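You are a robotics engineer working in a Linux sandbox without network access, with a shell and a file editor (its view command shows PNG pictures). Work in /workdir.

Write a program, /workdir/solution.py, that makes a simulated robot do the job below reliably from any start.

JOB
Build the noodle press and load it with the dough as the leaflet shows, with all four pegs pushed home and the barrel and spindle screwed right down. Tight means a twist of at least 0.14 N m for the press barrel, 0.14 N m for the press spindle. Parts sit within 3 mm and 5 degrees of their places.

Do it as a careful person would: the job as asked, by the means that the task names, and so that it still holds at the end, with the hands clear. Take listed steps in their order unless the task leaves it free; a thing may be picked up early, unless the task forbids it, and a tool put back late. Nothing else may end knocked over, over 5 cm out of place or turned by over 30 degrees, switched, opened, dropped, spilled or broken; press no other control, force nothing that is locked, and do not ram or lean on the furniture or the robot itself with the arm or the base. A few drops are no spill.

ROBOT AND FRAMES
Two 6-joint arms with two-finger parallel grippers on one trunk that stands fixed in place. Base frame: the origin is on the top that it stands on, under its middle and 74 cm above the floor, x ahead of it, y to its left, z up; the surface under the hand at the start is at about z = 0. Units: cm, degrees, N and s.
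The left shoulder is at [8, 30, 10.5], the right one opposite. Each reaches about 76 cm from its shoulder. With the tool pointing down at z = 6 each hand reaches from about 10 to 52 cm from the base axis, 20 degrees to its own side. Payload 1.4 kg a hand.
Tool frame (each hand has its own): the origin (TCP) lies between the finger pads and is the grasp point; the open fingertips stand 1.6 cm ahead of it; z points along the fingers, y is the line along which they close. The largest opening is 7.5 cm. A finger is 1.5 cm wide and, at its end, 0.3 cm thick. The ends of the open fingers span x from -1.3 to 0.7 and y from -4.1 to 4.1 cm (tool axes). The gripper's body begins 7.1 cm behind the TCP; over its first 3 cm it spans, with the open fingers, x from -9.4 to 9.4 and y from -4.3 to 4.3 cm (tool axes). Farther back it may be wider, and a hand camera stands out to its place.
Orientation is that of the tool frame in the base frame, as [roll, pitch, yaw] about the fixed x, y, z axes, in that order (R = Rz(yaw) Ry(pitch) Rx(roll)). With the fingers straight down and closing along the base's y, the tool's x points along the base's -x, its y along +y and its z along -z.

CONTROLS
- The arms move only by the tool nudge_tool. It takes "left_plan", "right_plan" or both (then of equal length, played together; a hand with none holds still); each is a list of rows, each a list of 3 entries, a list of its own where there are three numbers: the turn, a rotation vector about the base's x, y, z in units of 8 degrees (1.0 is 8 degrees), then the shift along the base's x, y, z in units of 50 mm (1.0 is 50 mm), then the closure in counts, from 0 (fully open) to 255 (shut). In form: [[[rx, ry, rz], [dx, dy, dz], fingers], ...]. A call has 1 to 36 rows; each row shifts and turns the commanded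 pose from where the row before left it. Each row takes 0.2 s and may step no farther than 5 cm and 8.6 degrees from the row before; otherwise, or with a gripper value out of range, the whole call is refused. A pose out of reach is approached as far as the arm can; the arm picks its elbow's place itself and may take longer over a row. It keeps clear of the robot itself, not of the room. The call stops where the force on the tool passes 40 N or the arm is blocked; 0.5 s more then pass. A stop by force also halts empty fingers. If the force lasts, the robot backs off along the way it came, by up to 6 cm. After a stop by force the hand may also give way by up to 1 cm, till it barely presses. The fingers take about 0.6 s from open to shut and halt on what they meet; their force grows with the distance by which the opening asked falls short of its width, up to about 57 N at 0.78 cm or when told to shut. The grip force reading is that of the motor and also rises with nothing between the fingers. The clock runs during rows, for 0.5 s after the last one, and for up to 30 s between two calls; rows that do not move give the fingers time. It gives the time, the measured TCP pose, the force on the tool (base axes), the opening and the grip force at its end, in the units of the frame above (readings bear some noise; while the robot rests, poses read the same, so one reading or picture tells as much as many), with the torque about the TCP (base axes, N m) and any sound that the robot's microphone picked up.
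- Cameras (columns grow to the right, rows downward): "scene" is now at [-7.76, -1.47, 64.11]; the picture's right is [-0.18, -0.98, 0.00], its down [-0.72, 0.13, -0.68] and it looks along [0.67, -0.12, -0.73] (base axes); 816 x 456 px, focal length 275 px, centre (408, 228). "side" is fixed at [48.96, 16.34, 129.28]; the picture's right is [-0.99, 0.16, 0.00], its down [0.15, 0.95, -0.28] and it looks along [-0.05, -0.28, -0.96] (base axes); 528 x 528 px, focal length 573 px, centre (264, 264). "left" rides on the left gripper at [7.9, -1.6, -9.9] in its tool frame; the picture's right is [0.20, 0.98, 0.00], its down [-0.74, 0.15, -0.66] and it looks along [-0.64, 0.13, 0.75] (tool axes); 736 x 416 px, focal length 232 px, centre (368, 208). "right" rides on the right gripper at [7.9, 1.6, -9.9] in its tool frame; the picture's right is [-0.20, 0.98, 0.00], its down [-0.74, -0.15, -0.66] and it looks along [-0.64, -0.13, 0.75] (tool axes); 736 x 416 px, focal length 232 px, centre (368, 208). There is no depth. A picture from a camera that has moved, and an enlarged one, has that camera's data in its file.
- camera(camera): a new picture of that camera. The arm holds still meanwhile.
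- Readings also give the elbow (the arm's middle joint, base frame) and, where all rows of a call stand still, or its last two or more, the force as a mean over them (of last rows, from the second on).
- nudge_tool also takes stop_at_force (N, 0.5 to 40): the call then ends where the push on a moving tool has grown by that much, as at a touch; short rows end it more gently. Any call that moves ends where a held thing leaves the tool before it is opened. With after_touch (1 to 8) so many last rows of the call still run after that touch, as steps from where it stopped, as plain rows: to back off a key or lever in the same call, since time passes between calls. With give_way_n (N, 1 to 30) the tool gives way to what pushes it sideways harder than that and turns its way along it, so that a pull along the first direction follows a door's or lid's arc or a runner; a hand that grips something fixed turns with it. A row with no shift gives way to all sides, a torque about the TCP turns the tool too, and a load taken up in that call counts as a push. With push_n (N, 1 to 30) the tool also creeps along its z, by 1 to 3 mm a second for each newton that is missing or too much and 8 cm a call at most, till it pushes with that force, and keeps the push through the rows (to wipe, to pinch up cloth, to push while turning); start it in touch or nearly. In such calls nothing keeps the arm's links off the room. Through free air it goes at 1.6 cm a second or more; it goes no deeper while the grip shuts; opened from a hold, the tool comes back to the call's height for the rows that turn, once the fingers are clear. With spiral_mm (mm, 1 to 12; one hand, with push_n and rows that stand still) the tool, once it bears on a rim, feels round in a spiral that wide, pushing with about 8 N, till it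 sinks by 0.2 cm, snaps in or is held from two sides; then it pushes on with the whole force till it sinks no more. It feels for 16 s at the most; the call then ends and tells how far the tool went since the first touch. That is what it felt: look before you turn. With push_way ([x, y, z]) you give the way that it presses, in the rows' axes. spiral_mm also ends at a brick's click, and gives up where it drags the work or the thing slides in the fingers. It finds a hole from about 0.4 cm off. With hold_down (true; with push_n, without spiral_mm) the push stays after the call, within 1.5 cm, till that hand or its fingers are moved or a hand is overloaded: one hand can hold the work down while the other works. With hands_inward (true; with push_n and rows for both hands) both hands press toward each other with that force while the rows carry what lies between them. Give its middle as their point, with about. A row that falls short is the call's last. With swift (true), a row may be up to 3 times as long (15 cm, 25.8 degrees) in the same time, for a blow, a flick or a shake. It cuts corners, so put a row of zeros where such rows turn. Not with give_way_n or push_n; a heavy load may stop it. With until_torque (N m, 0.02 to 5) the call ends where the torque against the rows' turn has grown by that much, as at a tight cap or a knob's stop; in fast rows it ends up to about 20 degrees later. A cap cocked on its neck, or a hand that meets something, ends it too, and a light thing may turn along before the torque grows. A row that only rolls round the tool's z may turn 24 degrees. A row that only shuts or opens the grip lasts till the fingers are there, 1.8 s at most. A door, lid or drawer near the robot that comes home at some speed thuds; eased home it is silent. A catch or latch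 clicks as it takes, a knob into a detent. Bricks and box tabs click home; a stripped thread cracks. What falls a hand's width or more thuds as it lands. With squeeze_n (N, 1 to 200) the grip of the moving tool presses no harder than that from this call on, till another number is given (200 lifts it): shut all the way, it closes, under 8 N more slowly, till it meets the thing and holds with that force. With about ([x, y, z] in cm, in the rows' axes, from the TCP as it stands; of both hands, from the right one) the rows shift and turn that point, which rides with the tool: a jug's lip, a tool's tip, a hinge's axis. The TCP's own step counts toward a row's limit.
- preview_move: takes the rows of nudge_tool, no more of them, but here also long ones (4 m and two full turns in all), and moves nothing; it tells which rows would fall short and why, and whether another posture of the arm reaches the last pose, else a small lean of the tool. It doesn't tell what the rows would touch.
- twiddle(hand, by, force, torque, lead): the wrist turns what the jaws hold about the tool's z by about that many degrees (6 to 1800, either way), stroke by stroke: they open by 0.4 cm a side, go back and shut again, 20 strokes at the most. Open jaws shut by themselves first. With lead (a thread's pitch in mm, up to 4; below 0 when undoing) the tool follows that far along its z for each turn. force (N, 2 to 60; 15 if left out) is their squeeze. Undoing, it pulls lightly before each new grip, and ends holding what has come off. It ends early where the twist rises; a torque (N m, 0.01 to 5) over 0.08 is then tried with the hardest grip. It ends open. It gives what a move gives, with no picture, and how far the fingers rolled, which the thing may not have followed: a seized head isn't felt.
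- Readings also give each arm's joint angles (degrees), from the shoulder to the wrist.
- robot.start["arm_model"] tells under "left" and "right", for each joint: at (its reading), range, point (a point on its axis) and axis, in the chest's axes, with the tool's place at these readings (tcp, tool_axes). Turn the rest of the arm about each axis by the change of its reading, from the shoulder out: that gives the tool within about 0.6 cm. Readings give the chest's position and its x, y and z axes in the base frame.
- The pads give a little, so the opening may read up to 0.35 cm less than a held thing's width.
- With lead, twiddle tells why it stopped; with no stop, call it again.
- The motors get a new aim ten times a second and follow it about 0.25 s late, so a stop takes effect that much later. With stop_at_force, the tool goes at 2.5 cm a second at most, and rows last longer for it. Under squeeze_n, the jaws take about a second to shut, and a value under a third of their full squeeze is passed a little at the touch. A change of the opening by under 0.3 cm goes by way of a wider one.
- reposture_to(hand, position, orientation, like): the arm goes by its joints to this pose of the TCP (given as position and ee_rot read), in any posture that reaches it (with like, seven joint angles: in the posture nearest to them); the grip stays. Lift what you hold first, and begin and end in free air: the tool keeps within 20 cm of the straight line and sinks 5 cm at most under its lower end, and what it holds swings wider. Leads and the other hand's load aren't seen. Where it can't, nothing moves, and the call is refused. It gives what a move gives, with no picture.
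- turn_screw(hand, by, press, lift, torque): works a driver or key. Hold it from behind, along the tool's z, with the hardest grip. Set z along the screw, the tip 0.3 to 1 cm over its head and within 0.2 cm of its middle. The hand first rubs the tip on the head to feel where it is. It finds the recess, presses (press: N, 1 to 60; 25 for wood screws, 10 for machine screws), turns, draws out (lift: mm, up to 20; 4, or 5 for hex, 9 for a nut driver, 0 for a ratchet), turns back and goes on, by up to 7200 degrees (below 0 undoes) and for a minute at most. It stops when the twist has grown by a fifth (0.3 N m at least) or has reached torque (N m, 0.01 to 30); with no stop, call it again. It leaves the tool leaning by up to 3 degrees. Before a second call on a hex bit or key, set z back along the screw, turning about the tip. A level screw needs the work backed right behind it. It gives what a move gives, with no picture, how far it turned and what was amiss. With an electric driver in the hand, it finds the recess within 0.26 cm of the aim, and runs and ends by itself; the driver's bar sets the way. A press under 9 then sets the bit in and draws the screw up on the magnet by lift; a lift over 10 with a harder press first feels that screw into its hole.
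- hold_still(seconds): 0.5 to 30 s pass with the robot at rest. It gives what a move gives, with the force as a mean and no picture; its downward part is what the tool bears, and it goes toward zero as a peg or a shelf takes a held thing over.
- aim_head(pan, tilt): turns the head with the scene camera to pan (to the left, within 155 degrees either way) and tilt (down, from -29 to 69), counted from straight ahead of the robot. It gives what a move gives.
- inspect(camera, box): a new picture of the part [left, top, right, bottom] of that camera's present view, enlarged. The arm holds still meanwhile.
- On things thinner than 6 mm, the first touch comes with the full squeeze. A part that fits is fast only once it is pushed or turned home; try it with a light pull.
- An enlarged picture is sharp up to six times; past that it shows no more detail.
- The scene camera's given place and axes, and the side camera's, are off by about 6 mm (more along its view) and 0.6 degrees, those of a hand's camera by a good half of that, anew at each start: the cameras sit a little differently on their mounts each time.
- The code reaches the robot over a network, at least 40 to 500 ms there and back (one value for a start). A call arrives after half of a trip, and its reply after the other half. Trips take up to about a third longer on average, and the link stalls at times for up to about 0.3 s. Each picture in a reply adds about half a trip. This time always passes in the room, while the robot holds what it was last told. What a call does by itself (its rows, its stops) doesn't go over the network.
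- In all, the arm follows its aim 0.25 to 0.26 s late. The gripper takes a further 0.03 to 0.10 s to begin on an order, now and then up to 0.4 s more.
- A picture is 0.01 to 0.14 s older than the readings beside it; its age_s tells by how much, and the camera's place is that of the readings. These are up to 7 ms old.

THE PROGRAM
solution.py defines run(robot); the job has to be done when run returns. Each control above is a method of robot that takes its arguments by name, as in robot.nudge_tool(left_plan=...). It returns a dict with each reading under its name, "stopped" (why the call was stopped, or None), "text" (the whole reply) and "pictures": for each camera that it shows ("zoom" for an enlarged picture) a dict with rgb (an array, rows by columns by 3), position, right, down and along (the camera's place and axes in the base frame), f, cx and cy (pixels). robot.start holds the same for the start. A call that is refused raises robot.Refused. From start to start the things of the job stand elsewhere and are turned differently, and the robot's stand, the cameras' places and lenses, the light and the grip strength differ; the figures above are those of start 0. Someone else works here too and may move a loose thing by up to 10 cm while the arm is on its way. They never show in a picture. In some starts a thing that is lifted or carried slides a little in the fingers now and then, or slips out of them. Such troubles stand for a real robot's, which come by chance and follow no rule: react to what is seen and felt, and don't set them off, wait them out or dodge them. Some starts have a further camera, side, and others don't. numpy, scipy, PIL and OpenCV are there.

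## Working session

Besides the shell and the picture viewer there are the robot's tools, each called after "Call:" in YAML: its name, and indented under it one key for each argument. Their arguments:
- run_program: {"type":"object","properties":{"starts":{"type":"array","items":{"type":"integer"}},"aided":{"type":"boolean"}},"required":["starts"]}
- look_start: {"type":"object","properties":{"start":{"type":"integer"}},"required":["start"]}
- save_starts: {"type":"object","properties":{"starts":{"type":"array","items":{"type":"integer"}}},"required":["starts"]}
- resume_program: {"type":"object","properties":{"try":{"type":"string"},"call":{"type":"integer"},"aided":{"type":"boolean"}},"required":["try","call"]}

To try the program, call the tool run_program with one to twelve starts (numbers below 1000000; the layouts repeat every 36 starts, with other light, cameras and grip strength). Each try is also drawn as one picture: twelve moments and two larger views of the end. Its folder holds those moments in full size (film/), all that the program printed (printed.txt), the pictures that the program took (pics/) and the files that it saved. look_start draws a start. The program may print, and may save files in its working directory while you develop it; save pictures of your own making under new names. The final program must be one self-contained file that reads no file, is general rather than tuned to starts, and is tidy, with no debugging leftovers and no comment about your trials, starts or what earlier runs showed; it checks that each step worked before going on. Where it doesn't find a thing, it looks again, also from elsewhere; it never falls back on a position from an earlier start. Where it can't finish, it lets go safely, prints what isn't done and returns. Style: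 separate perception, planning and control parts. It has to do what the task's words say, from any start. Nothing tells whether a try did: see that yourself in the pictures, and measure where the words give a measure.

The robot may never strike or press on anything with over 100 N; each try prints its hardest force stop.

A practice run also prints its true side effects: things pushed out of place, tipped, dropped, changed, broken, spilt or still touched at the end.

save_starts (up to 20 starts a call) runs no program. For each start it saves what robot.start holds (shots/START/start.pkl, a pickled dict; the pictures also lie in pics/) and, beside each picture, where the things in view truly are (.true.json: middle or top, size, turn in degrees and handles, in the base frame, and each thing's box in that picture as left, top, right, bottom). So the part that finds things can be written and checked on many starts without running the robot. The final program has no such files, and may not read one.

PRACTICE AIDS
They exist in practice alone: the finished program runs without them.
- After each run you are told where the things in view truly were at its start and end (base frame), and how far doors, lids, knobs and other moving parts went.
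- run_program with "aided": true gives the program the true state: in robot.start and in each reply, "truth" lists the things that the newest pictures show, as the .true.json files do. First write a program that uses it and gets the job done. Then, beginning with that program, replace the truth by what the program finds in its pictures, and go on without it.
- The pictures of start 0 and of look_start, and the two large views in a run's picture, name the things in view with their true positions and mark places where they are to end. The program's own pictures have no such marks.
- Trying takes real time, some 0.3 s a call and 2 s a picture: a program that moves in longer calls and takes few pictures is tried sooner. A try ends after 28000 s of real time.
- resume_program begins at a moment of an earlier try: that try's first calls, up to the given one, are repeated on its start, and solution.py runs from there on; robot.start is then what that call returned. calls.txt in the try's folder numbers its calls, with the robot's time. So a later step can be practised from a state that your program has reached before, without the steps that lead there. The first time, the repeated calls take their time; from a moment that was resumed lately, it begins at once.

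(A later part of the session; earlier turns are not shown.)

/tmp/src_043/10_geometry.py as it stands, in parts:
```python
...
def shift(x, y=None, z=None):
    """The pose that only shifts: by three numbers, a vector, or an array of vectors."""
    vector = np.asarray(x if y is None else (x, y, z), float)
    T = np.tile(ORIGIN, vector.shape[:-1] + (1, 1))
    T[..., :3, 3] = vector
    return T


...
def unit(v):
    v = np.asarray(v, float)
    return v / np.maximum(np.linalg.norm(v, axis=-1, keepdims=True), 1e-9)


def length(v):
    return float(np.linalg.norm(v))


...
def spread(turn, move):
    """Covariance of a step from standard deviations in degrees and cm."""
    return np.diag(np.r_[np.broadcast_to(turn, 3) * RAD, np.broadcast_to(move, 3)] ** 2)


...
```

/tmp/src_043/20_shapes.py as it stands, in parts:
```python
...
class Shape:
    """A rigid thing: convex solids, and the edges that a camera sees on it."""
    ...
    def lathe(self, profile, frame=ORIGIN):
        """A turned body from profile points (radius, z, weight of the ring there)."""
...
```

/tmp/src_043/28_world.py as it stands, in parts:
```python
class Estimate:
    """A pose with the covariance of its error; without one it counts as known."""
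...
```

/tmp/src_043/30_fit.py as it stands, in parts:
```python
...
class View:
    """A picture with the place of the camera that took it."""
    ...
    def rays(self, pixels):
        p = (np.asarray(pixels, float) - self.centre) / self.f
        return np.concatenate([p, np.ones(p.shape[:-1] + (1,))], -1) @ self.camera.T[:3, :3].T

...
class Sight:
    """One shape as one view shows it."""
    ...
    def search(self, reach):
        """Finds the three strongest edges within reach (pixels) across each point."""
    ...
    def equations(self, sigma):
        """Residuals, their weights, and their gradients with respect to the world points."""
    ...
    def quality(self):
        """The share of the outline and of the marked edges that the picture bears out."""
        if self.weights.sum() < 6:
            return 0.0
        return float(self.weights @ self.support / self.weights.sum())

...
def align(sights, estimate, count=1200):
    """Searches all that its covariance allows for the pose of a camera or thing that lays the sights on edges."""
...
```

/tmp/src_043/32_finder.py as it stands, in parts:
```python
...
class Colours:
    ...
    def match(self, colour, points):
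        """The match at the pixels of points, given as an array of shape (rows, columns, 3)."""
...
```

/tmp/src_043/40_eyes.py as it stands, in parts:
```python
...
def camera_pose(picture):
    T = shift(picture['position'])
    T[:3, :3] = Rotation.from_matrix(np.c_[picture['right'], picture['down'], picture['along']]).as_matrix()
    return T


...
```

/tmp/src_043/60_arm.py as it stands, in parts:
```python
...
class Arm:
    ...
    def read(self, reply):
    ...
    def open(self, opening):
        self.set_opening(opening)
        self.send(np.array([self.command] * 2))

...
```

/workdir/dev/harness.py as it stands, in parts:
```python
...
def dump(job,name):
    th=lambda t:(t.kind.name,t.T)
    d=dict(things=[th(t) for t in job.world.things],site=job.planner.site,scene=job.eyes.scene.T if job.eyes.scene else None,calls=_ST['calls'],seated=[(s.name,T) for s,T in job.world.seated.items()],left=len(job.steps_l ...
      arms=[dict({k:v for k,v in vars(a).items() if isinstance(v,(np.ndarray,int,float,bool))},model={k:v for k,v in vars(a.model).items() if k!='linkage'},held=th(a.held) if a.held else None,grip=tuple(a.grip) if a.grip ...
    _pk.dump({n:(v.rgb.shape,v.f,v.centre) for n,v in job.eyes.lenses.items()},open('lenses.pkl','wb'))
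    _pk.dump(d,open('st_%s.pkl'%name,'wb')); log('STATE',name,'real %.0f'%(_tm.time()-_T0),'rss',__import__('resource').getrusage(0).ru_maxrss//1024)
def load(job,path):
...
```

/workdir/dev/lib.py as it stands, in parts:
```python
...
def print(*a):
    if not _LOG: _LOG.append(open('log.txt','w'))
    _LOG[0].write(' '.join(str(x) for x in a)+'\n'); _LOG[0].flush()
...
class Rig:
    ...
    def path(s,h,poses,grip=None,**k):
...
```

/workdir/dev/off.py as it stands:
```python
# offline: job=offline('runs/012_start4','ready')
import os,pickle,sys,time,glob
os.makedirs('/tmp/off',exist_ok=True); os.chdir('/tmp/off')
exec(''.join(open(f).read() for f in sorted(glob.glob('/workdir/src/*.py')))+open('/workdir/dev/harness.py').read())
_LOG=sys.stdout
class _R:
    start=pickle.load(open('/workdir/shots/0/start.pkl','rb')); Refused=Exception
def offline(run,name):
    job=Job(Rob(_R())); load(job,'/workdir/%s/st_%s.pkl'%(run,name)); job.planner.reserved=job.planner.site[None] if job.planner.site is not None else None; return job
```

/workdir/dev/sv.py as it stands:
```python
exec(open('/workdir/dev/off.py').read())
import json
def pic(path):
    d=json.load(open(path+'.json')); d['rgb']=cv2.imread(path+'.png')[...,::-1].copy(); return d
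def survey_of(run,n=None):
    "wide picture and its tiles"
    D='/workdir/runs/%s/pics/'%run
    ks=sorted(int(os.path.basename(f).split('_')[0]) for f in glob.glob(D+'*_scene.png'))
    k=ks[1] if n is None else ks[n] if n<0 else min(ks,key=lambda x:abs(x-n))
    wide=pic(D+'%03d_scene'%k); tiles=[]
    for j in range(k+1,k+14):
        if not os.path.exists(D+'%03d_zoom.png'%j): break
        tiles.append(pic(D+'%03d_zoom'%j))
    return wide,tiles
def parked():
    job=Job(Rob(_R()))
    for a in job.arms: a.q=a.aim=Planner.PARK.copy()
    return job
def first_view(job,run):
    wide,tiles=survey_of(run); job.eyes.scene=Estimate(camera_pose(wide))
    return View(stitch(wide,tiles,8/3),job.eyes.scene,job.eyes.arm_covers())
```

```bash
cd /workdir; ls runs/043_start17/pics | grep -v json | awk -F_ '$1>=405 && $1<=490' | tr '\n' ' '; cat runs/043_start17/pics/431_zoom.json; echo; cat src/20_shapes.py | sed -n 1,205p
```

```text
415_right.png 416_zoom.png 430_right.png 431_zoom.png 443_right.png 444_zoom.png 452_right.png 453_zoom.png 455_right.png 456_zoom.png 459_scene.png 460_zoom.png 461_zoom.png 462_zoom.png 463_zoom.png 464_zoom.png 465_zoom.png 467_right.png 468_zoom.png 477_right.png 478_zoom.png 487_scene.png 488_zoom.png 489_zoom.png 490_zoom.png {"position": [26.32, -11.44, 22.83], "right": [-0.042, 0.9956, 0.0838], "down": [0.4664, -0.0547, 0.8829], "along": [0.8835, 0.0762, -0.4621], "f": 522.4, "cx": 357.9, "cy": 296.8, "age_s": 0.025}


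# ======================================================================
# Models: shapes
# ======================================================================

def rectangle(hx, hy, z, x=0.0, y=0.0):
    return np.array([[x - hx, y - hy, z], [x + hx, y - hy, z], [x + hx, y + hy, z], [x - hx, y + hy, z]])


class Shape:
    """A rigid thing: convex solids, and the edges that a camera sees on it."""

    def __init__(self, spacing=0.3):
        self.spacing = spacing
        self.corners = []          # vertices of each convex solid
        self.planes = []           # its faces as rows (normal, offset)
        self.points = np.zeros((0, 3))
        self.tangents = np.zeros((0, 3))
        self.weights = np.zeros(0)
        self.cones = []            # (frame, r0, z0, r1, z1, spacing): their outlines depend on the view
        self._bounds = []

    def solid(self, corners):
        corners = np.asarray(corners, float)
        self.corners.append(corners)
        self.planes.append(np.unique(np.round(ConvexHull(corners).equations, 5), axis=0))
        return self

    def block(self, low, high):
        return self.solid(list(itertools.product(*zip(low, high))))

    def _stack(self, rims, heights):
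        """One solid for each run of rims between two steps."""
        cuts = [0] + [k + 1 for k in range(len(rims) - 1) if heights[k + 1] == heights[k]] + [len(rims)]
        for a, b in zip(cuts, cuts[1:]):
            self.solid(np.concatenate(rims[a:b]))

    def mark(self, points, tangents, weight):
        points = np.asarray(points, float)
        self.points = np.r_[self.points, points]
        self.tangents = np.r_[self.tangents, np.broadcast_to(tangents, points.shape)]
        self.weights = np.r_[self.weights, np.full(len(points), weight)]

    def line(self, a, b, weight=1.0):
        a, b = np.asarray(a, float), np.asarray(b, float)
        if length(b - a) > 0.2:
            count = int(np.ceil(np.clip(length(b - a) / self.spacing, 1, 30)))
            self.mark(a + np.outer((np.arange(count) + 0.5) / count, b - a), unit(b - a), weight)

    def loop(self, corners, weight=1.0):
        for a, b in zip(corners, np.roll(corners, -1, axis=0)):
            self.line(a, b, weight)

    def ring(self, radius, z, weight=1.0, frame=ORIGIN):
        count = int(np.clip(2 * np.pi * radius / self.spacing, 16, 80))
        angle = np.arange(count) * 2 * np.pi / count
        c, s = np.cos(angle), np.sin(angle)
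        self.mark(apply(frame, np.c_[radius * c, radius * s, np.full(count, z)]),
                  np.c_[-s, c, 0 * c] @ frame[:3, :3].T, weight)

    def loft(self, sections, frame=ORIGIN, weight=1.0):
        """A square bar from sections (z, half width along x, half width along y)."""
        rims = [apply(frame, rectangle(hx, hy, z)) for z, hx, hy in sections]
        for k, rim in enumerate(rims):
            near = [sections[n] for n in (k - 1, k + 1) if 0 <= n < len(sections)]
            for side in range(4):
                across = 2 if side % 2 == 0 else 1
                flush = len(near) == 2 and all(n[across] == sections[k][across] for n in near)
                if not flush:
                    self.line(rim[side], rim[(side + 1) % 4], weight * (1.0 if len(near) == 1 else 0.4))
        for lower, upper in zip(rims, rims[1:]):
            for a, b in zip(lower, upper):
                self.line(a, b, weight)
        self._stack(rims, [section[0] for section in sections])
        return self

    def lathe(self, profile, frame=ORIGIN):
        """A turned body from profile points (radius, z, weight of the ring there)."""
        circle = rot_z(np.arange(16) * 22.5)[:, :3, 0]
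        for radius, z, weight in profile:
            if weight:
                self.ring(radius, z, weight, frame)
        for (r0, z0, _), (r1, z1, _) in zip(profile, profile[1:]):
            if z1 - z0 > 0.35:
                self.cones.append((frame, r0, z0, r1, z1, self.spacing))
        self._stack([apply(frame, circle * r + UP * z) for r, z, _ in profile], [p[1] for p in profile])
        return self

    def joined(self, other, T):
        """A new shape of this one and another that stands in it at T."""
        both, back = Shape(), inverse(T)
        both.corners = self.corners + [apply(T, corners) for corners in other.corners]
        both.planes = self.planes + [planes @ back for planes in other.planes]
        both.points = np.r_[self.points, apply(T, other.points)]
        both.tangents = np.r_[self.tangents, other.tangents @ T[:3, :3].T]
        both.weights = np.r_[self.weights, other.weights]
        both.cones = self.cones + [(T @ cone[0],) + cone[1:] for cone in other.cones]
        return both

    def edges(self, eye):
        """Points, tangents and weights of the edges and outlines for an eye in the shape's frame."""
        points, tangents, weights = [self.points], [self.tangents], [self.weights]
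        for frame, r0, z0, r1, z1, spacing in self.cones:
            e = apply(inverse(frame), eye)
            cosine = (r0 + (r1 - r0) / (z1 - z0) * (e[2] - z0)) / max(length(e[:2]), 1e-6)
            if abs(cosine) < 0.98:
                count = int(np.ceil(np.hypot(z1 - z0, r1 - r0) / spacing))
                for side in (-1, 1):
                    angle = np.arctan2(e[1], e[0]) + side * np.arccos(cosine)
                    out = np.array([np.cos(angle), np.sin(angle), 0])
                    a, b = apply(frame, [out * r0 + UP * z0, out * r1 + UP * z1])
                    points.append(a + np.outer((np.arange(count) + 0.5) / count, b - a))
                    tangents.append(np.tile(unit(b - a), (count, 1)))
                    weights.append(np.ones(count))
        return np.concatenate(points), np.concatenate(tangents), np.concatenate(weights)

    def on_outline(self, eye, points, tangents):
        side = 0.06 * unit(np.cross(tangents, points - eye))
        left, right = (self.hides(eye, eye + 3 * (points + s * side - eye), 0.0) for s in (1, -1))
        return left != right

    def visible_edges(self, eye, count):
        """About count edge points that the eye sees; those of the outline weigh most."""
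        points, tangents, weights = self.edges(eye)
        seen = np.flatnonzero(~self.hides(eye, points))
        seen = seen[::len(seen) // count + 1]
        points, tangents = points[seen], tangents[seen]
        return points, tangents, np.where(self.on_outline(eye, points, tangents), 1.0, 0.6 * weights[seen])

    def hides(self, eye, points, grow=-0.02):
        """Which points lie behind the shape for this eye; all in the shape's frame."""
        hidden = np.zeros(len(points), bool)
        rays = points - eye
        heading = unit(rays)
        for planes, (centre, radius) in zip(self.planes, self.bounds()):
            aside = (centre - eye) @ (centre - eye) - (heading @ (centre - eye)) ** 2
            near = np.flatnonzero(aside < (radius + 2 * abs(grow)) ** 2)
            if len(near):
                start = planes[:, :3] @ eye + planes[:, 3] - grow
                rate = rays[near] @ planes[:, :3].T
                with np.errstate(divide='ignore', invalid='ignore'):
                    cross = -start / rate
                enter = np.where(rate < 0, cross, 0).max(1)
                leave = np.where(rate >= 0, cross, 1).min(1)
                hidden[near] |= np.maximum(enter, 0) < np.minimum(leave, 1)
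        return hidden

    def bounds(self):
        """A ball round each solid."""
        for corners in self.corners[len(self._bounds):]:
            centre = (corners.min(0) + corners.max(0)) / 2
            self._bounds.append((centre, np.linalg.norm(corners - centre, axis=1).max()))
        return self._bounds

    def vertices(self):
        return np.concatenate(self.corners)

    def middle(self):
        vertices = self.vertices()
        return (vertices.min(0) + vertices.max(0)) / 2

    def skin(self, spacing):
        """Evenly spread points on the edges and faces, to test the shape against others."""
        pool = [self.vertices(), self.points, self.core(400, 1.0)]
        kept = []
        for point in np.concatenate(pool):
            if not kept or np.linalg.norm(np.array(kept) - point, axis=1).min() > spacing:
                kept.append(point)
        return np.array(kept)

    def core(self, count, size=0.75):
        """Points inside the solids, each shrunk to this size."""
        random = np.random.default_rng(0)
        areas = np.array([ConvexHull(corners).area for corners in self.corners])
        points = []
        for corners, share in zip(self.corners, areas / areas.sum()):
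            a, b = corners[random.integers(len(corners), size=(2, int(count * share) + 1))]
            mixed = a + (b - a) * random.random((len(a), 1))
            points.append(corners.mean(0) + size * (mixed - corners.mean(0)))
        return np.concatenate(points)


class Obstacles:
    """Convex solids in the base frame."""
    FAR = 3.0

    def __init__(self, bodies):
        corners = [apply(T, points) for shape, T in bodies for points in shape.corners]
        self.planes = [planes @ inverse(T) for shape, T in bodies for planes in shape.planes]
        self.low = np.array([points.min(0) for points in corners]).reshape(-1, 3)
        self.high = np.array([points.max(0) for points in corners]).reshape(-1, 3)

    def gap(self, centres, radii=0.0):
        """For each row of balls, the least gap to the solids, up to FAR."""
        gaps = np.full(len(centres), self.FAR)
        reach = self.FAR + np.max(radii)
        low, high = centres.min(1) - reach, centres.max(1) + reach
        near = np.all((low[:, None] < self.high) & (high[:, None] > self.low), -1)
        for k in np.flatnonzero(near.any(0)):
            rows, planes = near[:, k], self.planes[k].astype(np.float32)
            points = centres[rows].astype(np.float32)
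            outside = (planes[:, :3] @ points.reshape(-1, 3).T + planes[:, 3:]).max(0).reshape(len(points), -1)
            gaps[rows] = np.minimum(gaps[rows], (outside - radii).min(1))
        return gaps
```

```bash
cd /workdir; export OMP_NUM_THREADS=1; python - <<'EOF'
import cv2,numpy as np,glob
a=cv2.imread('/workdir/runs/043_start17/pics/444_zoom.png'); b=cv2.imread('/workdir/runs/043_start17/pics/431_zoom.png');c=cv2.imread('/workdir/runs/043_start17/pics/453_zoom.png')
cv2.imwrite('/workdir/pics/a.jpg',np.concatenate([a,b,c],0),[1,95])
EOF
```

```text
(no output)
```

View /workdir/pics/a.jpg

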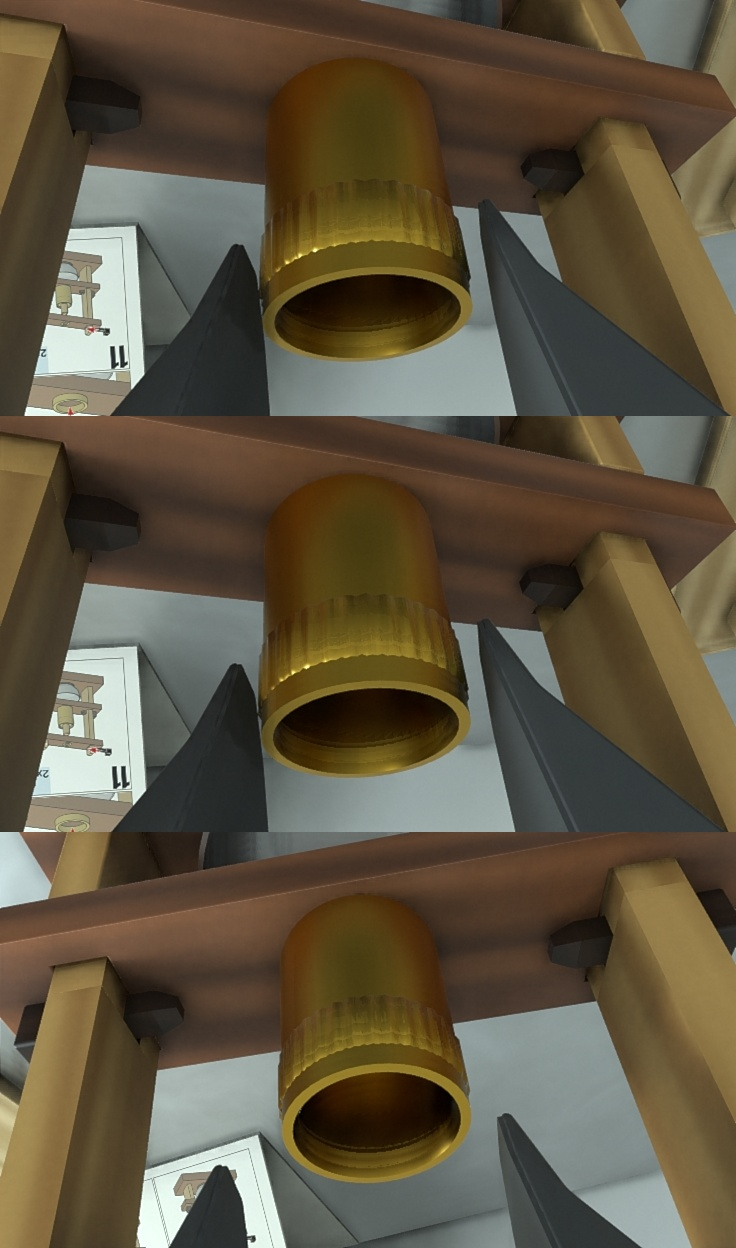

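```bash
cd /workdir; export OMP_NUM_THREADS=1; cat > dev/match.py <<'EOF'
import cv2,numpy as np,glob,re,json,os
def raw_for(run,k):
    "paths (without extension) of the wide and the zoomed picture behind an overlay"
    im=cv2.imread('/workdir/runs/%s/k%04d.jpg'%(run,k)); z=cv2.resize(im[:,-736:],(92,52),interpolation=cv2.INTER_AREA).astype(float)
    best=[]
    for f in glob.glob('/workdir/runs/%s/pics/*.png'%run):
        n=int(os.path.basename(f).split('_')[0])
        if k-5<=n<=k*1.25+10 and 'scene' not in f and 'side' not in f:
            p=cv2.imread(f)
            if p.shape[1]==736: best.append((np.abs(cv2.resize(p,(92,52),interpolation=cv2.INTER_AREA)-z).mean(),n,f))
    e,n,f=min(best)
    if 'zoom' not in f: return [f[:-4]]
    return [[g for g in glob.glob('/workdir/runs/%s/pics/%03d_*.png'%(run,n-1))][0][:-4],f[:-4]]
EOF
python - <<'EOF'
exec(open('/workdir/dev/match.py').read())
ims=[];out=[]
for s in (0,1,2,7,8,10,13,17,24,4):
    run='043_start%d'%s; L=[l for l in open('/workdir/runs/%s/log.txt'%run) if 'LOOK' in l and 'dough[' in l and 'True' in l]
    k=int(re.search(r'k(\d+)',L[-1])[1]); p=raw_for(run,k); out.append((run,k,p)); ims.append(cv2.imread(p[-1]+'.png')[:,110:626])
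json.dump(out,open('/tmp/dough_pics.json','w'))
cv2.imwrite('/workdir/pics/a.jpg',np.concatenate([np.concatenate(ims[i:i+3],1) for i in (0,3,6)]),[1,92])
EOF
```

```text
(no output)
```

View /workdir/pics/a.jpg

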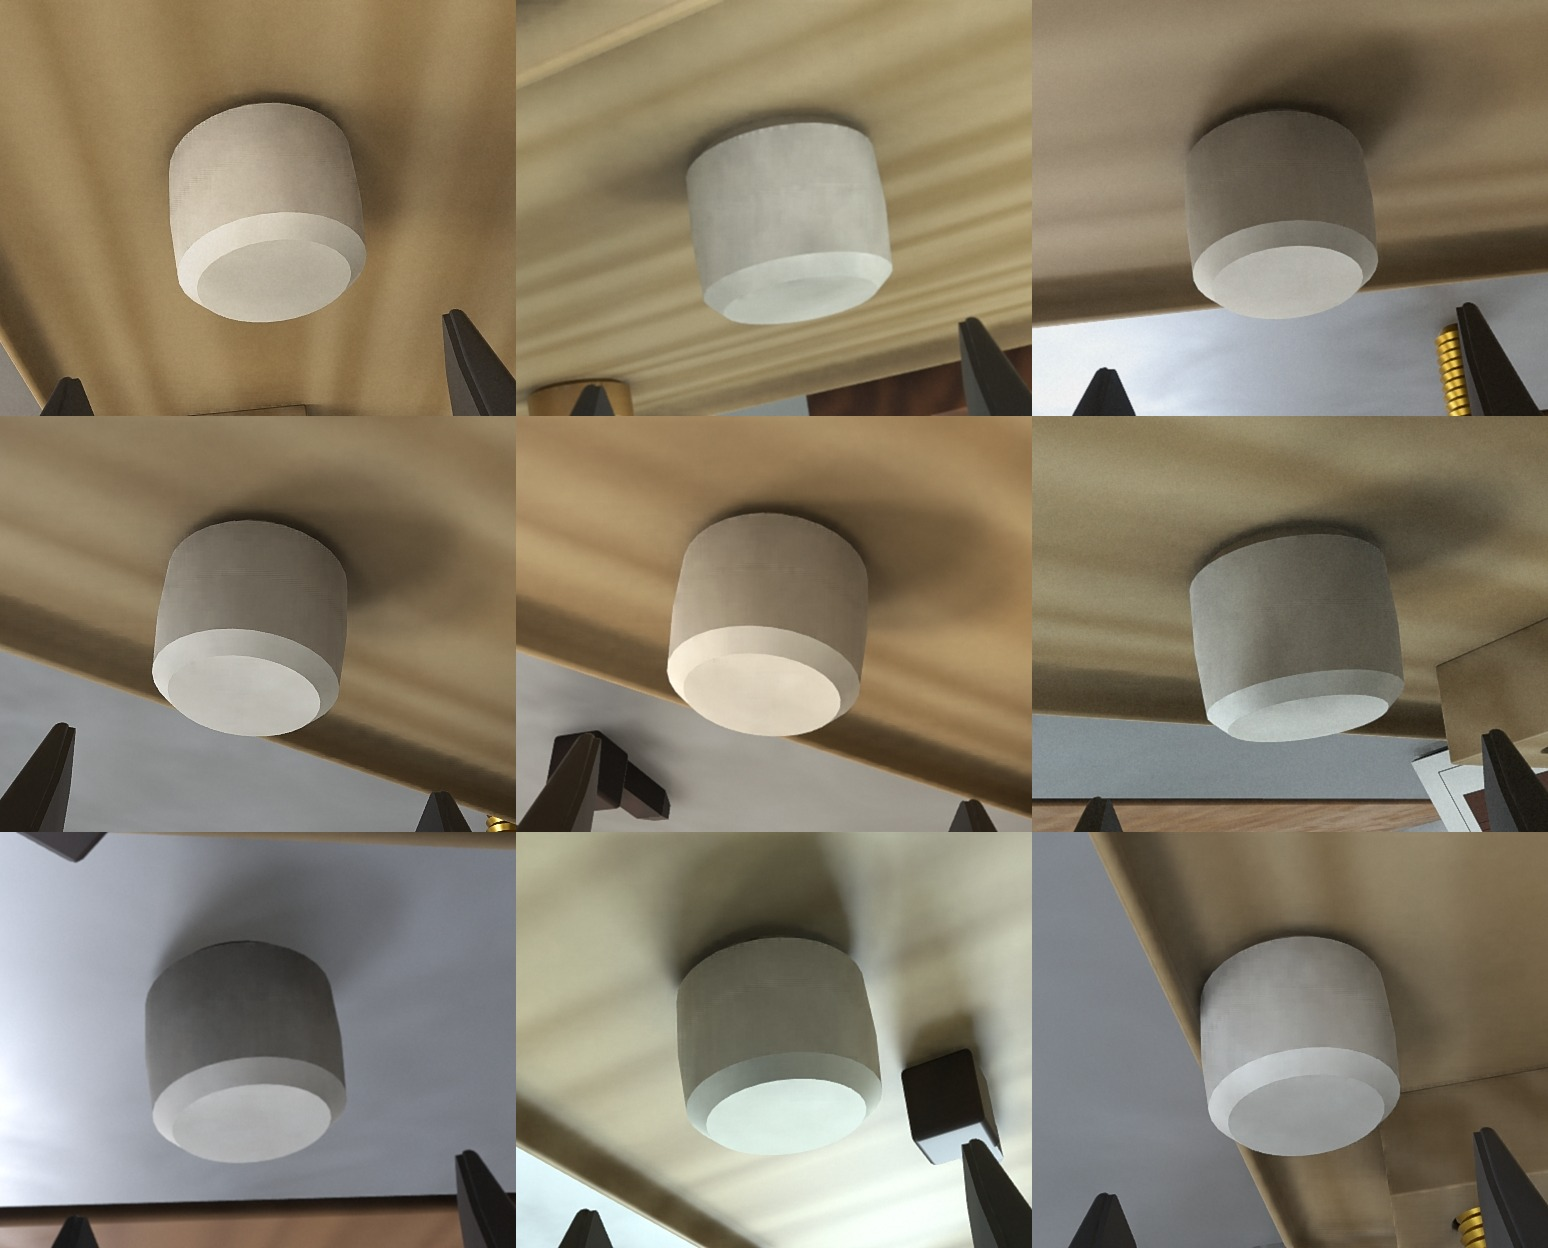

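```bash
cd /workdir; export OMP_NUM_THREADS=1; cat > /tmp/df.py <<'EOF'
exec(open('/workdir/dev/sv.py').read())
from scipy.optimize import minimize
D=json.load(open('/tmp/dough_pics.json'))
def shape(r0,r1,z1,zb=None):
    return Shape(0.12).lathe([(r0,0,0.3),(r1,z1,0.6),(1.8,1.4,0),(r1,2.8-z1,1),(r0,2.8,1)])
S=[]
for run,k,p in D:
    P=pic(p[-1]); v=View(P,Estimate(camera_pose(P)))
    # start: on the centre ray at the distance given by size
    best=None
    for d in (15,16,17,18,19):
        c=v.eye+unit(v.rays(v.size/2))*d
        e=Estimate(shift(c-1.4*UP),spread(3,0.4)); si=Sight(v,shape(1.42,1.72,0.3),e); align([si],e,600); e.cov=spread(4,1)
        q=fit([si],(0.3,0.15,0.08,0.05))[0]
        if best is None or q>best[0]: best=q,e.T
    S.append((v,best[1])); print(run,best[0])
def score(x,show=False):
    tot=0;out=[]
    for v,T in S:
        e=Estimate(T,spread(4,1)); si=Sight(v,shape(*x),e); q=fit([si],(0.15,0.08,0.05))[0]
        w,res,wt,sl=si.equations(0.7); tot+=si.quality(); out.append(length(e.T[:3,3]+1.4*e.T[:3,2]-v.eye))
    if show: print(np.array(out))
    return -tot/len(S)
r=minimize(score,[1.42,1.72,0.3],method='Nelder-Mead',options=dict(initial_simplex=np.array([1.42,1.72,.3])+np.r_[np.zeros((1,3)),np.eye(3)*.04],xatol=.003,fatol=.001,maxfev=120))
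print(r.x,r.fun); score(r.x,True); print(score([1.49,1.799,.3],True))
EOF
python /tmp/df.py
```

```text
043_start0 0.8384362034269212
043_start1 0.7201810245290964
043_start2 0.747885725612136
043_start7 0.8206941832139669
043_start8 0.8275428321230606
043_start10 0.7808269797245844
043_start13 0.8004247207233258
043_start17 0.7354244807512414
043_start24 0.8271023132078639
043_start4 0.7716929898653337
[1.42 1.75 0.3 ] -0.7923992347624526
[17.49 18.   18.33 17.75 17.01 16.7  16.76 17.07 17.32 17.68]
[17.64 18.04 18.47 17.92 17.14 16.74 17.03 17.34 17.44 17.73]
-0.6888803330884794
```

```bash
cd /workdir; cat src/28_world.py; awk -F'[# ]' '$2>=564 && $2<=600' runs/043_start13/log.txt | grep -v "mv \|route" | cut -c1-220;  awk -F'[# ]' '$2>=580 && $2<=625' runs/043_start24/log.txt | grep -v "mv \|route" | cut -c1-220; awk -F'[# ]' '$2>=565 && $2<=604' runs/043_start4/log.txt | cut -c1-250
```

```text
class Estimate:
    """A pose with the covariance of its error; without one it counts as known."""

    def __init__(self, T, cov=None):
        self.T = T.copy()
        self.cov = cov


class Thing(Estimate):
    """A thing on the table. The base's shape grows as parts are added to it."""

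    def __init__(self, kind, T):
        super().__init__(T)
        self.kind, self.shape = kind, kind.shape

    @property
    def centre(self):
        return apply(self.T, self.kind.shape.middle())

    def bottom(self):
        return apply(self.T, self.shape.vertices())[:, 2].min()

    def upright(self):
        return tilt_of(self.T) < 20


def make_feet():
    shape = Shape()
    for y in (-30, 30):
        shape.block((2.3, y - 10.1, 0), (9.7, y + 10.1, 0.3))
        shape.lathe([(3.9, 0, 0), (3.9, 5, 0), (5.2, 7, 0), (5.2, 14, 0)], shift(6, y, 0))
    return shape


ARM_FEET = make_feet()
WALL = Shape().block((70, -150, -5), (90, 150, 100))
CAMERA_POLE = Shape().lathe([(6.2, 0, 0), (6.2, 10, 0), (4.0, 14, 0)])
CAMERA_POLE.lathe([(3.3, 0, 0), (3.3, 65, 0)], shift(0.5, 0, 10) @ rot_y(-11))
FIXTURES = ARM_FEET.joined(WALL, ORIGIN).joined(CAMERA_POLE, ORIGIN)
# The table's corners, and the room that the leaning leaflet takes, in the frame of the fittings tray.
TABLE_TOP = np.array([(-92.5, -42), (27.5, 36)])
LEAFLET = Shape().solid([(x, y, z) for x in (-24, 24) for y, z in ((18.3, 0), (31, 30), (45, 0), (45, 30))])


def racked(post, tray):
    """A post's pose, set right into the tray's block if it stands there."""
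    for place in (tray @ RACK[:, None] @ POST.turns).reshape(-1, 4, 4):
        if np.all(np.less(distance_between(post, place), (2, 20))):
            return place
    return post


class World:
    """What is known to be on the table; a part in a hand isn't among it."""

    def __init__(self):
        self.things = []
        self.seated = {}      # for each seat that is taken, its part's pose in the base's frame
        self.doubts = []      # small things that weren't there when a hand came for them

    def all(self, *kinds):
        return [thing for thing in self.things if thing.kind in kinds]

    def one(self, kind):
        return next(iter(self.all(kind)), None)

    def is_press(self, thing):
        return thing.kind is BASE and bool(self.seated)

    def set_seat(self, seat, T):
        """Makes a part one with the base, at this pose in its frame; None takes it off again."""
        self.seated[seat] = T
        self.seated = {seat: T for seat, T in self.seated.items() if T is not None}
        self.one(BASE).shape = self.press_shape()

    def press_shape(self, without=()):
        shape = BASE.shape
        for seat, T in self.seated.items():
            if seat not in without:
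                shape = shape.joined(seat.kind.shape, T)
        return shape

    def new_thing(self, kind, T):
        thing = Thing(kind, T)
        if kind is BASE:
            thing.shape = self.press_shape()
        return thing

    def distrust(self, thing):
        self.things.remove(thing)
        if thing.kind.bulk < 12:
            self.doubts.append(thing)

    def doubts_about(self, thing):
        """How often a hand has come in vain for such a thing at this place."""
        return sum(other.kind is thing.kind and length(other.centre - thing.centre) < 1.5 for other in self.doubts)

    def missing(self):
        """How many parts of each kind are neither surely on the table nor in the press."""
        known = [thing.kind for thing in self.things if not self.doubts_about(thing)] + [seat.kind for seat in self.seated]
        return {kind: count - known.count(kind) for kind, count in KIT.items() if count > known.count(kind)}

    def trays(self):
        return self.all(FRAME_TRAY, FITTINGS_TRAY)

    def rack_posts(self):
        for tray, post in itertools.product(self.all(FRAME_TRAY), self.all(POST)):
            post.T = racked(post.T, tray.T)

    def ledges(self):
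        """The boards of the press that a part may fall on: the pose of each top face, and half its width."""
        boards = [(BASE_TOP, 5.5)] + [{BED: (BED_TOP, 2.8), BEAM: (BEAM_TOP, 2.1)}[seat.kind]
                                      for seat in self.seated if seat.kind in (BED, BEAM)]
        return [(base.T @ shift(0, 0, z), half) for base in filter(self.is_press, self.things) for z, half in boards]

    def over_table(self, points, margin):
        """Which points lie over the table top, at least so far from its edges."""
        over = np.ones(np.shape(points)[:-1], bool)
        for tray in self.all(FITTINGS_TRAY):
            local = apply(inverse(tray.T), points)[..., :2]
            over &= np.all((local > TABLE_TOP[0] + margin) & (local < TABLE_TOP[1] - margin), -1)
        return over

    def floor_at(self, points, inset=0.0):
        """The height of the surface under points; the trays count as smaller by inset."""
        floor = np.zeros(np.shape(points)[:-1])
        for tray in self.trays():
            local = np.abs(apply(inverse(tray.T), points)) + inset
            floor = np.where((local[..., 0] < 12.8) & (local[..., 1] < 16.8), TRAY_FLOOR, floor)
        return floor

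    def set_on_floor(self, thing, way):
        """Slides a thing that is near the floor along a way till it just touches."""
        corners = apply(thing.T, thing.shape.vertices())
        height = np.min(corners[:, 2] - self.floor_at(corners, 0.8))
        if height < 1.5:
            thing.T = shift(-height * way / way[2]) @ thing.T

    def bodies(self, without=()):
        """Shape and pose of all that stands in an arm's way, without some things or the parts in some seats."""
        bodies = [(self.press_shape(without) if thing.kind is BASE else thing.shape, thing.T)
                  for thing in self.things if thing not in without]
        return bodies + [(LEAFLET, tray.T) for tray in self.all(FITTINGS_TRAY)] + [(FIXTURES, ORIGIN)]
#565 t1047 STATE t12 real 1533 rss 360
#565 t1047  PLAN right spindle (48.80 -66.91 -0.06 y114.0 t0.2) cost 0.4 grip 9 w3.0 tool tilt 54 head -66 put None cpu 0.0
#569 t1055   IDENTIFY spindle 0.62 -> 0.62 (48.58 -67.22 -0.07 y-161.1 t0.4) cpu 2.1
#569 t1055   LOOK k0569 right True q mera=0.73 sure=0.62 sure=0.62 sure=0.62 sure=0.37 sure=0.40 sure=0.32 tool [0.00 0.01 -0.05 | 0.3 0.0 0.0] spindle[-0.22 -0.32 -0.00 | -0.3 0.4 84.9]  cpu 2.3
#569 t1055 MISHAP Mishap the spindle is not as it was approach < pick < make < take_for < fit_part < do_step < insist
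#578 t1062   REVIEW missing [] cpu 0.3
#578 t1062   FOUND [] cpu 0.0
#578 t1062  PLAN right spindle (48.58 -67.22 -0.07 y-161.1 t0.4) cost 0.6 grip 9 w3.0 tool tilt 54 head 19 put None cpu 0.0
#581 t1067   LOOK k0581 right True q mera=0.64 sure=0.71 tool [0.06 0.07 -0.02 | -0.1 0.2 -0.1] spindle[0.46 0.69 0.05 | -0.1 0.3 92.9]  cpu 0.3
#581 t1067 MISHAP Mishap the spindle is not as it was approach < pick < make < take_for < fit_part < do_step < insist
#590 t1072   REVIEW missing [] cpu 0.3
#590 t1072   FOUND [] cpu 0.0
#590 t1072  PLAN right spindle (49.04 -66.54 -0.01 y-68.2 t0.3) cost 0.9 grip 3 w3.0 tool tilt 46 head -88 put None cpu 0.0
#593 t1077   LOOK k0593 right True q mera=0.76 sure=0.77 tool [0.02 0.01 -0.01 | 0.3 -0.3 0.0] spindle[-0.51 -0.44 0.00 | -0.2 0.1 2.1]  cpu 0.2
#596 t1078   LOOK k0596 right True q mera=0.75 sure=0.76 tool [-0.00 -0.00 -0.05 | 0.3 0.1 0.0] spindle[-0.02 0.01 0.02 | -0.3 -0.1 -0.0]  cpu 0.2
#582 t1106 STATE t12 real 1692 rss 382
#582 t1106  PLAN right spindle (48.68 -44.94 0.50 y-84.5 t0.2) cost 1.1 grip 9 w3.0 tool tilt 54 head -85 put None cpu 0.0
#585 t1112   IDENTIFY spindle 0.67 -> 0.67 (48.44 -45.09 0.53 y-15.1 t0.3) cpu 1.3
#585 t1112   LOOK k0585 right True q mera=0.78 sure=0.67 sure=0.66 sure=0.68 tool [-0.02 0.06 0.02 | 0.3 -0.1 -0.0] spindle[-0.24 -0.15 0.03 | 0.0 0.3 69.4]  cpu 1.5
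#585 t1112 MISHAP Mishap the spindle is not as it was approach < pick < make < take_for < fit_part < do_step < insist
#597 t1119   REVIEW missing [] cpu 0.3
#597 t1119   FOUND [] cpu 0.0
#597 t1119  PLAN right spindle (48.44 -45.09 0.53 y-15.1 t0.3) cost 0.5 grip 4 w3.0 tool tilt 54 head -35 put None cpu 0.0
#600 t1124   LOOK k0600 right True q mera=0.66 sure=0.81 tool [0.03 0.00 0.02 | -0.0 0.1 -0.1] spindle[0.25 0.19 -0.01 | 0.1 -0.5 -75.1]  cpu 0.3
#600 t1124 MISHAP Mishap the spindle is not as it was approach < pick < make < take_for < fit_part < do_step < insist
#612 t1129   REVIEW missing [] cpu 0.3
#612 t1129   FOUND [] cpu 0.0
#612 t1129  PLAN right spindle (48.70 -44.90 0.51 y-90.2 t0.3) cost 2.0 grip 18 w6.0 tool tilt 64 head -0 put None cpu 0.0
#615 t1134   LOOK k0615 right True q mera=0.80 sure=0.82 tool [0.02 0.09 -0.01 | -0.2 0.1 -0.0] spindle[-0.18 0.04 0.01 | 0.1 -0.0 1.9]  cpu 0.2
#618 t1140    shut right (200.0,) 5.93 58.50
#622 t1149   LOOK k0622 right True q held=0.70 mera=0.79 sure=0.86 tool [0.05 0.02 0.03 | 0.1 -0.0 -0.1] base[-0.09 -0.04 -0.00 | -0.0 -0.0 0.5] held [-0.12 0.10 0.21 | -0.3 -0.1 0.8] cpu 0.1
#625 t1150   LOOK k0625 right True q held=0.69 mera=0.79 sure=0.86 tool [-0.00 -0.00 -0.00 | 0.0 -0.0 -0.0] base[-0.01 0.00 0.00 | -0.0 0.0 0.0] held [-0.00 -0.00 0.00 | -0.0 -0.0 -0.0] cpu 0.1
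#565 t1205    mv r CONT (33.64 -4.05 25.71 y-174.2 t105.1) miss [0.02 0.02 0.03 | 0.2 0.0 0.2] F [0.4, -0.9, 0.0] M [0.02, -0.02, 0.03] op 7.49 
#566 t1211    shut right (25,) 3.10 23.50
#567 t1213    shut right (45,) 3.06 50.00
#569 t1216    mv r free (33.77 -4.66 25.72 y-173.8 t105.3) miss [0.08 0.01 0.04 | 0.1 0.2 0.2] F [0.5, 0.0, 0.9] M [-0.02, 0.0, 0.03] op 7.49 
#570 t1218    mv r free (29.36 -5.12 26.77 y-174.4 t105.2) miss [-0.01 0.02 -0.08 | 0.2 0.1 -0.0] F [-0.1, -0.2, -0.4] M [0.0, -0.01, -0.02] op 7.49 
#570 t1218 STATE t11 real 1710 rss 573
#570 t1218  PLAN right peg (5.74 -16.82 -0.01 y-92.3 t0.0) cost 4.5 grip 18 w1.6 tool tilt 20 head 178 put (30.50 -28.00 0.50 y-160.0 t0.0) cpu 1.1
#570 t1218    route 4 cpu 0.6
#571 t1227 TEXT ["right hand out of reach, approached as far as the arm can: row 30 (row 30: the arm would meet the robot's body; short by 0.4 cm and 1.0 degrees)"]
#571 t1227 MISHAP Mishap the arm fell short of a pose send < follow < go < travel < approach < pick < make < take_for < fit_part < do_step < insist
#572 t1229    mv r free (5.69 -15.21 10.12 y-3.3 t160.5) miss [0.10 -0.11 -0.10 | -0.2 -0.2 -0.1] F [-0.5, -0.5, -1.1] M [-0.02, -0.03, 0.01] op 3.31 
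#572 t1229    route 4 cpu 0.4
#573 t1237    mv r free (29.05 -44.07 34.41 y150.0 t130.3) miss [0.09 -0.37 -0.07 | 0.1 -0.2 0.0] F [0.9, 0.0, 1.7] M [0.01, 0.03, -0.04] op 3.31 
#580 t1237   REVIEW missing [] cpu 0.4
#580 t1237   FOUND [] cpu 0.0
#580 t1237  PLAN right peg (5.74 -16.82 -0.01 y-92.3 t0.0) cost 5.3 grip 7 w1.6 tool tilt 0 head 60 put (37.50 -21.00 0.50 y-100.0 t0.0) cpu 1.1
#580 t1237    route 3 cpu 0.1
#581 t1248    mv r free (5.79 -15.25 6.16 y-120.4 t179.6) miss [-0.07 -0.11 -0.19 | -0.1 0.4 -0.1] F [0.2, -0.4, -0.7] M [-0.01, 0.0, 0.0] op 3.31 
#583 t1248   LOOK k0583 right True q mera=0.80 sure=0.85 tool [-0.01 -0.07 -0.01 | -0.2 -0.2 -0.0] peg[-0.01 -0.06 0.02 | 0.0 -0.0 0.3]  cpu 0.1
#584 t1251    mv r free (5.72 -15.26 3.65 y-119.4 t179.7) miss [-0.12 -0.06 -0.01 | -0.2 0.2 0.6] F [-0.6, 0.0, 0.1] M [0.02, 0.01, -0.04] op 3.31 
#585 t1253    mv shake [0.06 0.02 -0.02 | -0.1 -0.1 0.0] off 0.07
#586 t1255    mv r free (5.84 -15.16 2.03 y-120.0 t179.7) miss [-0.00 0.04 0.03 | 0.2 -0.1 0.0] F [0.7, -0.1, 0.6] M [0.0, -0.06, 0.03] op 3.31 
#587 t1257    shut right (200.0,) 2.02 50.20
#589 t1261    mv r free (5.92 -15.10 6.40 y-120.1 t179.8) miss [0.07 0.10 0.03 | 0.1 -0.1 -0.1] F [-0.4, 0.2, -0.4] M [-0.02, 0.03, 0.01] op 3.82 
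#589 t1261 MISHAP Mishap the fingers shut to 2.0 cm on the peg pick < make < take_for < fit_part < do_step < insist
#590 t1263    mv r free (5.99 -15.18 10.08 y-120.1 t179.8) miss [0.07 -0.09 -0.06 | -0.0 0.0 0.0] F [0.0, -0.3, -0.4] M [0.03, 0.01, -0.04] op 3.82 
#591 t1268    mv r free (28.87 -43.85 34.60 y150.8 t129.9) miss [-0.10 -0.14 0.12 | -0.6 -0.2 0.1] F [0.5, 0.8, -0.8] M [-0.03, -0.01, 0.02] op 3.82 
#598 t1268   REVIEW missing [] cpu 0.4
#598 t1268   FOUND [] cpu 0.0
#598 t1268  PLAN right peg (5.74 -16.89 0.01 y-92.0 t0.1) cost 5.4 grip 23 w1.6 tool tilt 16 head -2 put (37.50 -21.00 0.50 y-100.0 t0.0) cpu 1.2
#598 t1268    route 3 cpu 0.1
#599 t1278    mv r free (5.61 -15.34 7.12 y178.0 t164.4) miss [-0.03 -0.05 -0.08 | -0.2 0.4 -0.0] F [1.1, -0.4, -0.1] M [-0.04, -0.02, -0.01] op 3.31 
#601 t1278   LOOK k0601 right True q mera=0.83 sure=0.87 tool [0.09 -0.09 -0.03 | -0.1 0.2 -0.0] peg[0.05 0.02 0.00 | -0.2 -0.1 -0.9]  cpu 0.1
#602 t1281    mv r free (5.67 -15.30 4.41 y177.2 t163.8) miss [-0.02 -0.06 -0.10 | 0.1 -0.0 0.1] F [-0.4, -0.7, 0.0] M [0.01, 0.02, 0.0] op 3.31 
#603 t1283    mv r free (5.70 -15.32 2.78 y177.0 t163.8) miss [-0.01 -0.07 -0.06 | 0.1 -0.1 -0.1] F [-0.4, -0.4, 0.6] M [0.02, 0.0, 0.0] op 3.31 
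#604 t1285    shut right (200.0,) 1.48 49.90
```

```bash
cd /workdir; cat src/52_holds.py; python dev/k.py 043_start13 569; cp pics/a.jpg /tmp/a1.jpg; python dev/k.py 043_start24 585; cp pics/a.jpg /tmp/a2.jpg; python dev/k.py 043_start4 583;  python - <<'EOF'
import cv2,numpy as np
cv2.imwrite('/workdir/pics/a.jpg',np.concatenate([cv2.imread(f) for f in ('/tmp/a1.jpg','/tmp/a2.jpg','/workdir/pics/a.jpg')]))
EOF
```

```text
# ======================================================================
# Planning: how to hold a part, and where to put it
# ======================================================================

# A hold: the tool's pose on the part, the part's pose, and where the empty hand comes from or leaves to.
Hold = namedtuple('Hold', 'cost grip tool part back')
FINGER_GAP = 0.9
BACK_OFF = 4.5
HOVER = 2.2         # the base is carried so high
STANDOFF = 1.2      # a part waits so far from the press before it goes in


def opening_for(width, gap=FINGER_GAP):
    return np.minimum(width + 2 * gap, OPEN)


def best_holds(room, grips, poses, way, shunned, gap=FINGER_GAP, extra=0.0, from_above=False):
    """For each grip the best hold on a part at one of poses, from which it can be shifted along way.

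    Holds near the shunned poses of the tool, at which something has gone wrong, cost more.
    A hand that comes from above sees more of a small part than one that comes along its fingers."""
    tools = poses @ np.array([grip.pose for grip in grips])[:, None]
    poses = np.broadcast_to(poses, tools.shape)
    widths = np.array([grip.width for grip in grips])[:, None] + np.zeros(tools.shape[:2])

    def add(cost, moved_tools, opening, share):
        alive = np.isfinite(cost)
        cost = cost.copy()
        if alive.any():
            cost[alive] += share * room.cost(moved_tools[alive], opening[alive])
        return cost

    cost = add(np.zeros(widths.shape) + extra, tools, opening_for(widths, gap), 1.0)
    alive = np.isfinite(cost)
    if room.handles and alive.any():
        cost[alive] += np.where(room.catches(tools[alive], widths[alive]), np.inf, 0)
    for T in shunned:
        cost += 2.5 * ((np.linalg.norm(tools[..., :3, 3] - T[:3, 3], axis=-1) < 7)
                       & (np.sum(tools[..., :3, :3] * T[:3, :3], (-1, -2)) > 1 + 2 * np.cos(14 * RAD)))
    for offset in way:
        cost = add(cost, shift(offset) @ tools, widths, 0.7 / len(way))
    backward = -tools[..., :3, 2]
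    options = []
    level_way = unit(backward * [1, 1, 0] + 0.1 * UP)
    prices = (0.5, 0.0, 0.7) if from_above else (0.0, 0.1, 0.2)
    for direction, lean, price in zip((backward, UP + 0 * backward, level_way), (0, 0, 10), prices):
        option = np.where(np.sum(direction * backward, -1) < 0.55, np.inf, cost + price)
        back, half_way = (shift(share * BACK_OFF * direction) @ tools @ rot_y(-share * lean) for share in (1, 0.5))
        for stop in (back, half_way):
            option = add(option, stop, opening_for(widths, gap), 0.25)
        options.append((option, back))
    costs, backs = (np.array(values) for values in zip(*options))
    holds = []
    for g, grip in enumerate(grips):
        option, p = np.unravel_index(costs[:, g].argmin(), costs[:, g].shape)
        holds.append(Hold(costs[option, g, p], grip, tools[g, p], poses[g, p], backs[option, g, p]))
    return holds


def lift_for(kind, T=None, bodies=()):
    """How far a part is raised when it is taken at T; one that sits in the press has to come clear of it."""
    least = {POST: 3.5, SPINDLE: 3.7, BASE: HOVER}.get(kind, 2.5)
    if T is None or kind is BASE or T[2, 3] < BASE_TOP:
        return least
    heights = np.arange(least, 20)
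    return heights[np.argmax(Obstacles(bodies).gap(apply(shift(np.outer(heights, UP)) @ T, kind.skin)) > 0.1)]


ASKEW = np.array(list(itertools.product((0, -15, 15, -28, 28), (0, -10, 10))))      # degrees of turn and of lean


def askew_poses(grip):
    """Poses beside a peg's own from which the shutting fingers turn it into this grip."""
    pad, across = apply(grip.pose, (0.1, 0, 0.9)), np.cross(grip.pose[:3, 1], UP)
    rise = np.abs(np.sin(ASKEW[:, 1] * RAD)) * (grip.width / 2 + 1.2)
    return shift(np.outer(rise, UP)) @ turned_about(pad, UP, ASKEW[:, 0]) @ turned_about(pad, across, ASKEW[:, 1])


def holds_on_table(model, bodies, floor, kind, T, grips, shunned=(), askew=False):
    """The holds for picking a part up at T, or for putting it down there."""
    room = Room(model, bodies, [(kind.shape, T)], floor)
    poses = np.array([askew_poses(grip) for grip in grips]) if askew else kind.turns
    extra = np.abs(ASKEW) @ (0.03, 0.12) if askew else 0.0
    lift = lift_for(kind, T, bodies)
    way = np.outer(np.linspace(0, lift, int(lift / 4) + 2)[1:], UP)
    return best_holds(room, grips, T @ poses, way, shunned, extra=extra, from_above=kind is PEG)


def holds_at_seat(model, bodies, press, seat, grips, shunned=()):
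    """The holds for bringing a part to its seat."""
    T = press @ shift(seat.offset(seat.drop)) @ seat.pose
    distances = np.linspace(seat.drop, seat.travel + STANDOFF, int((seat.travel - seat.drop) / 4) + 2)[1:]
    way = [press[:3, :3] @ (seat.offset(distance) - seat.offset(seat.drop)) for distance in distances]
    room = Room(model, bodies, [(seat.kind.shape, T)])
    return best_holds(room, grips, T @ seat.kind.turns, way, shunned, 0.5)
```

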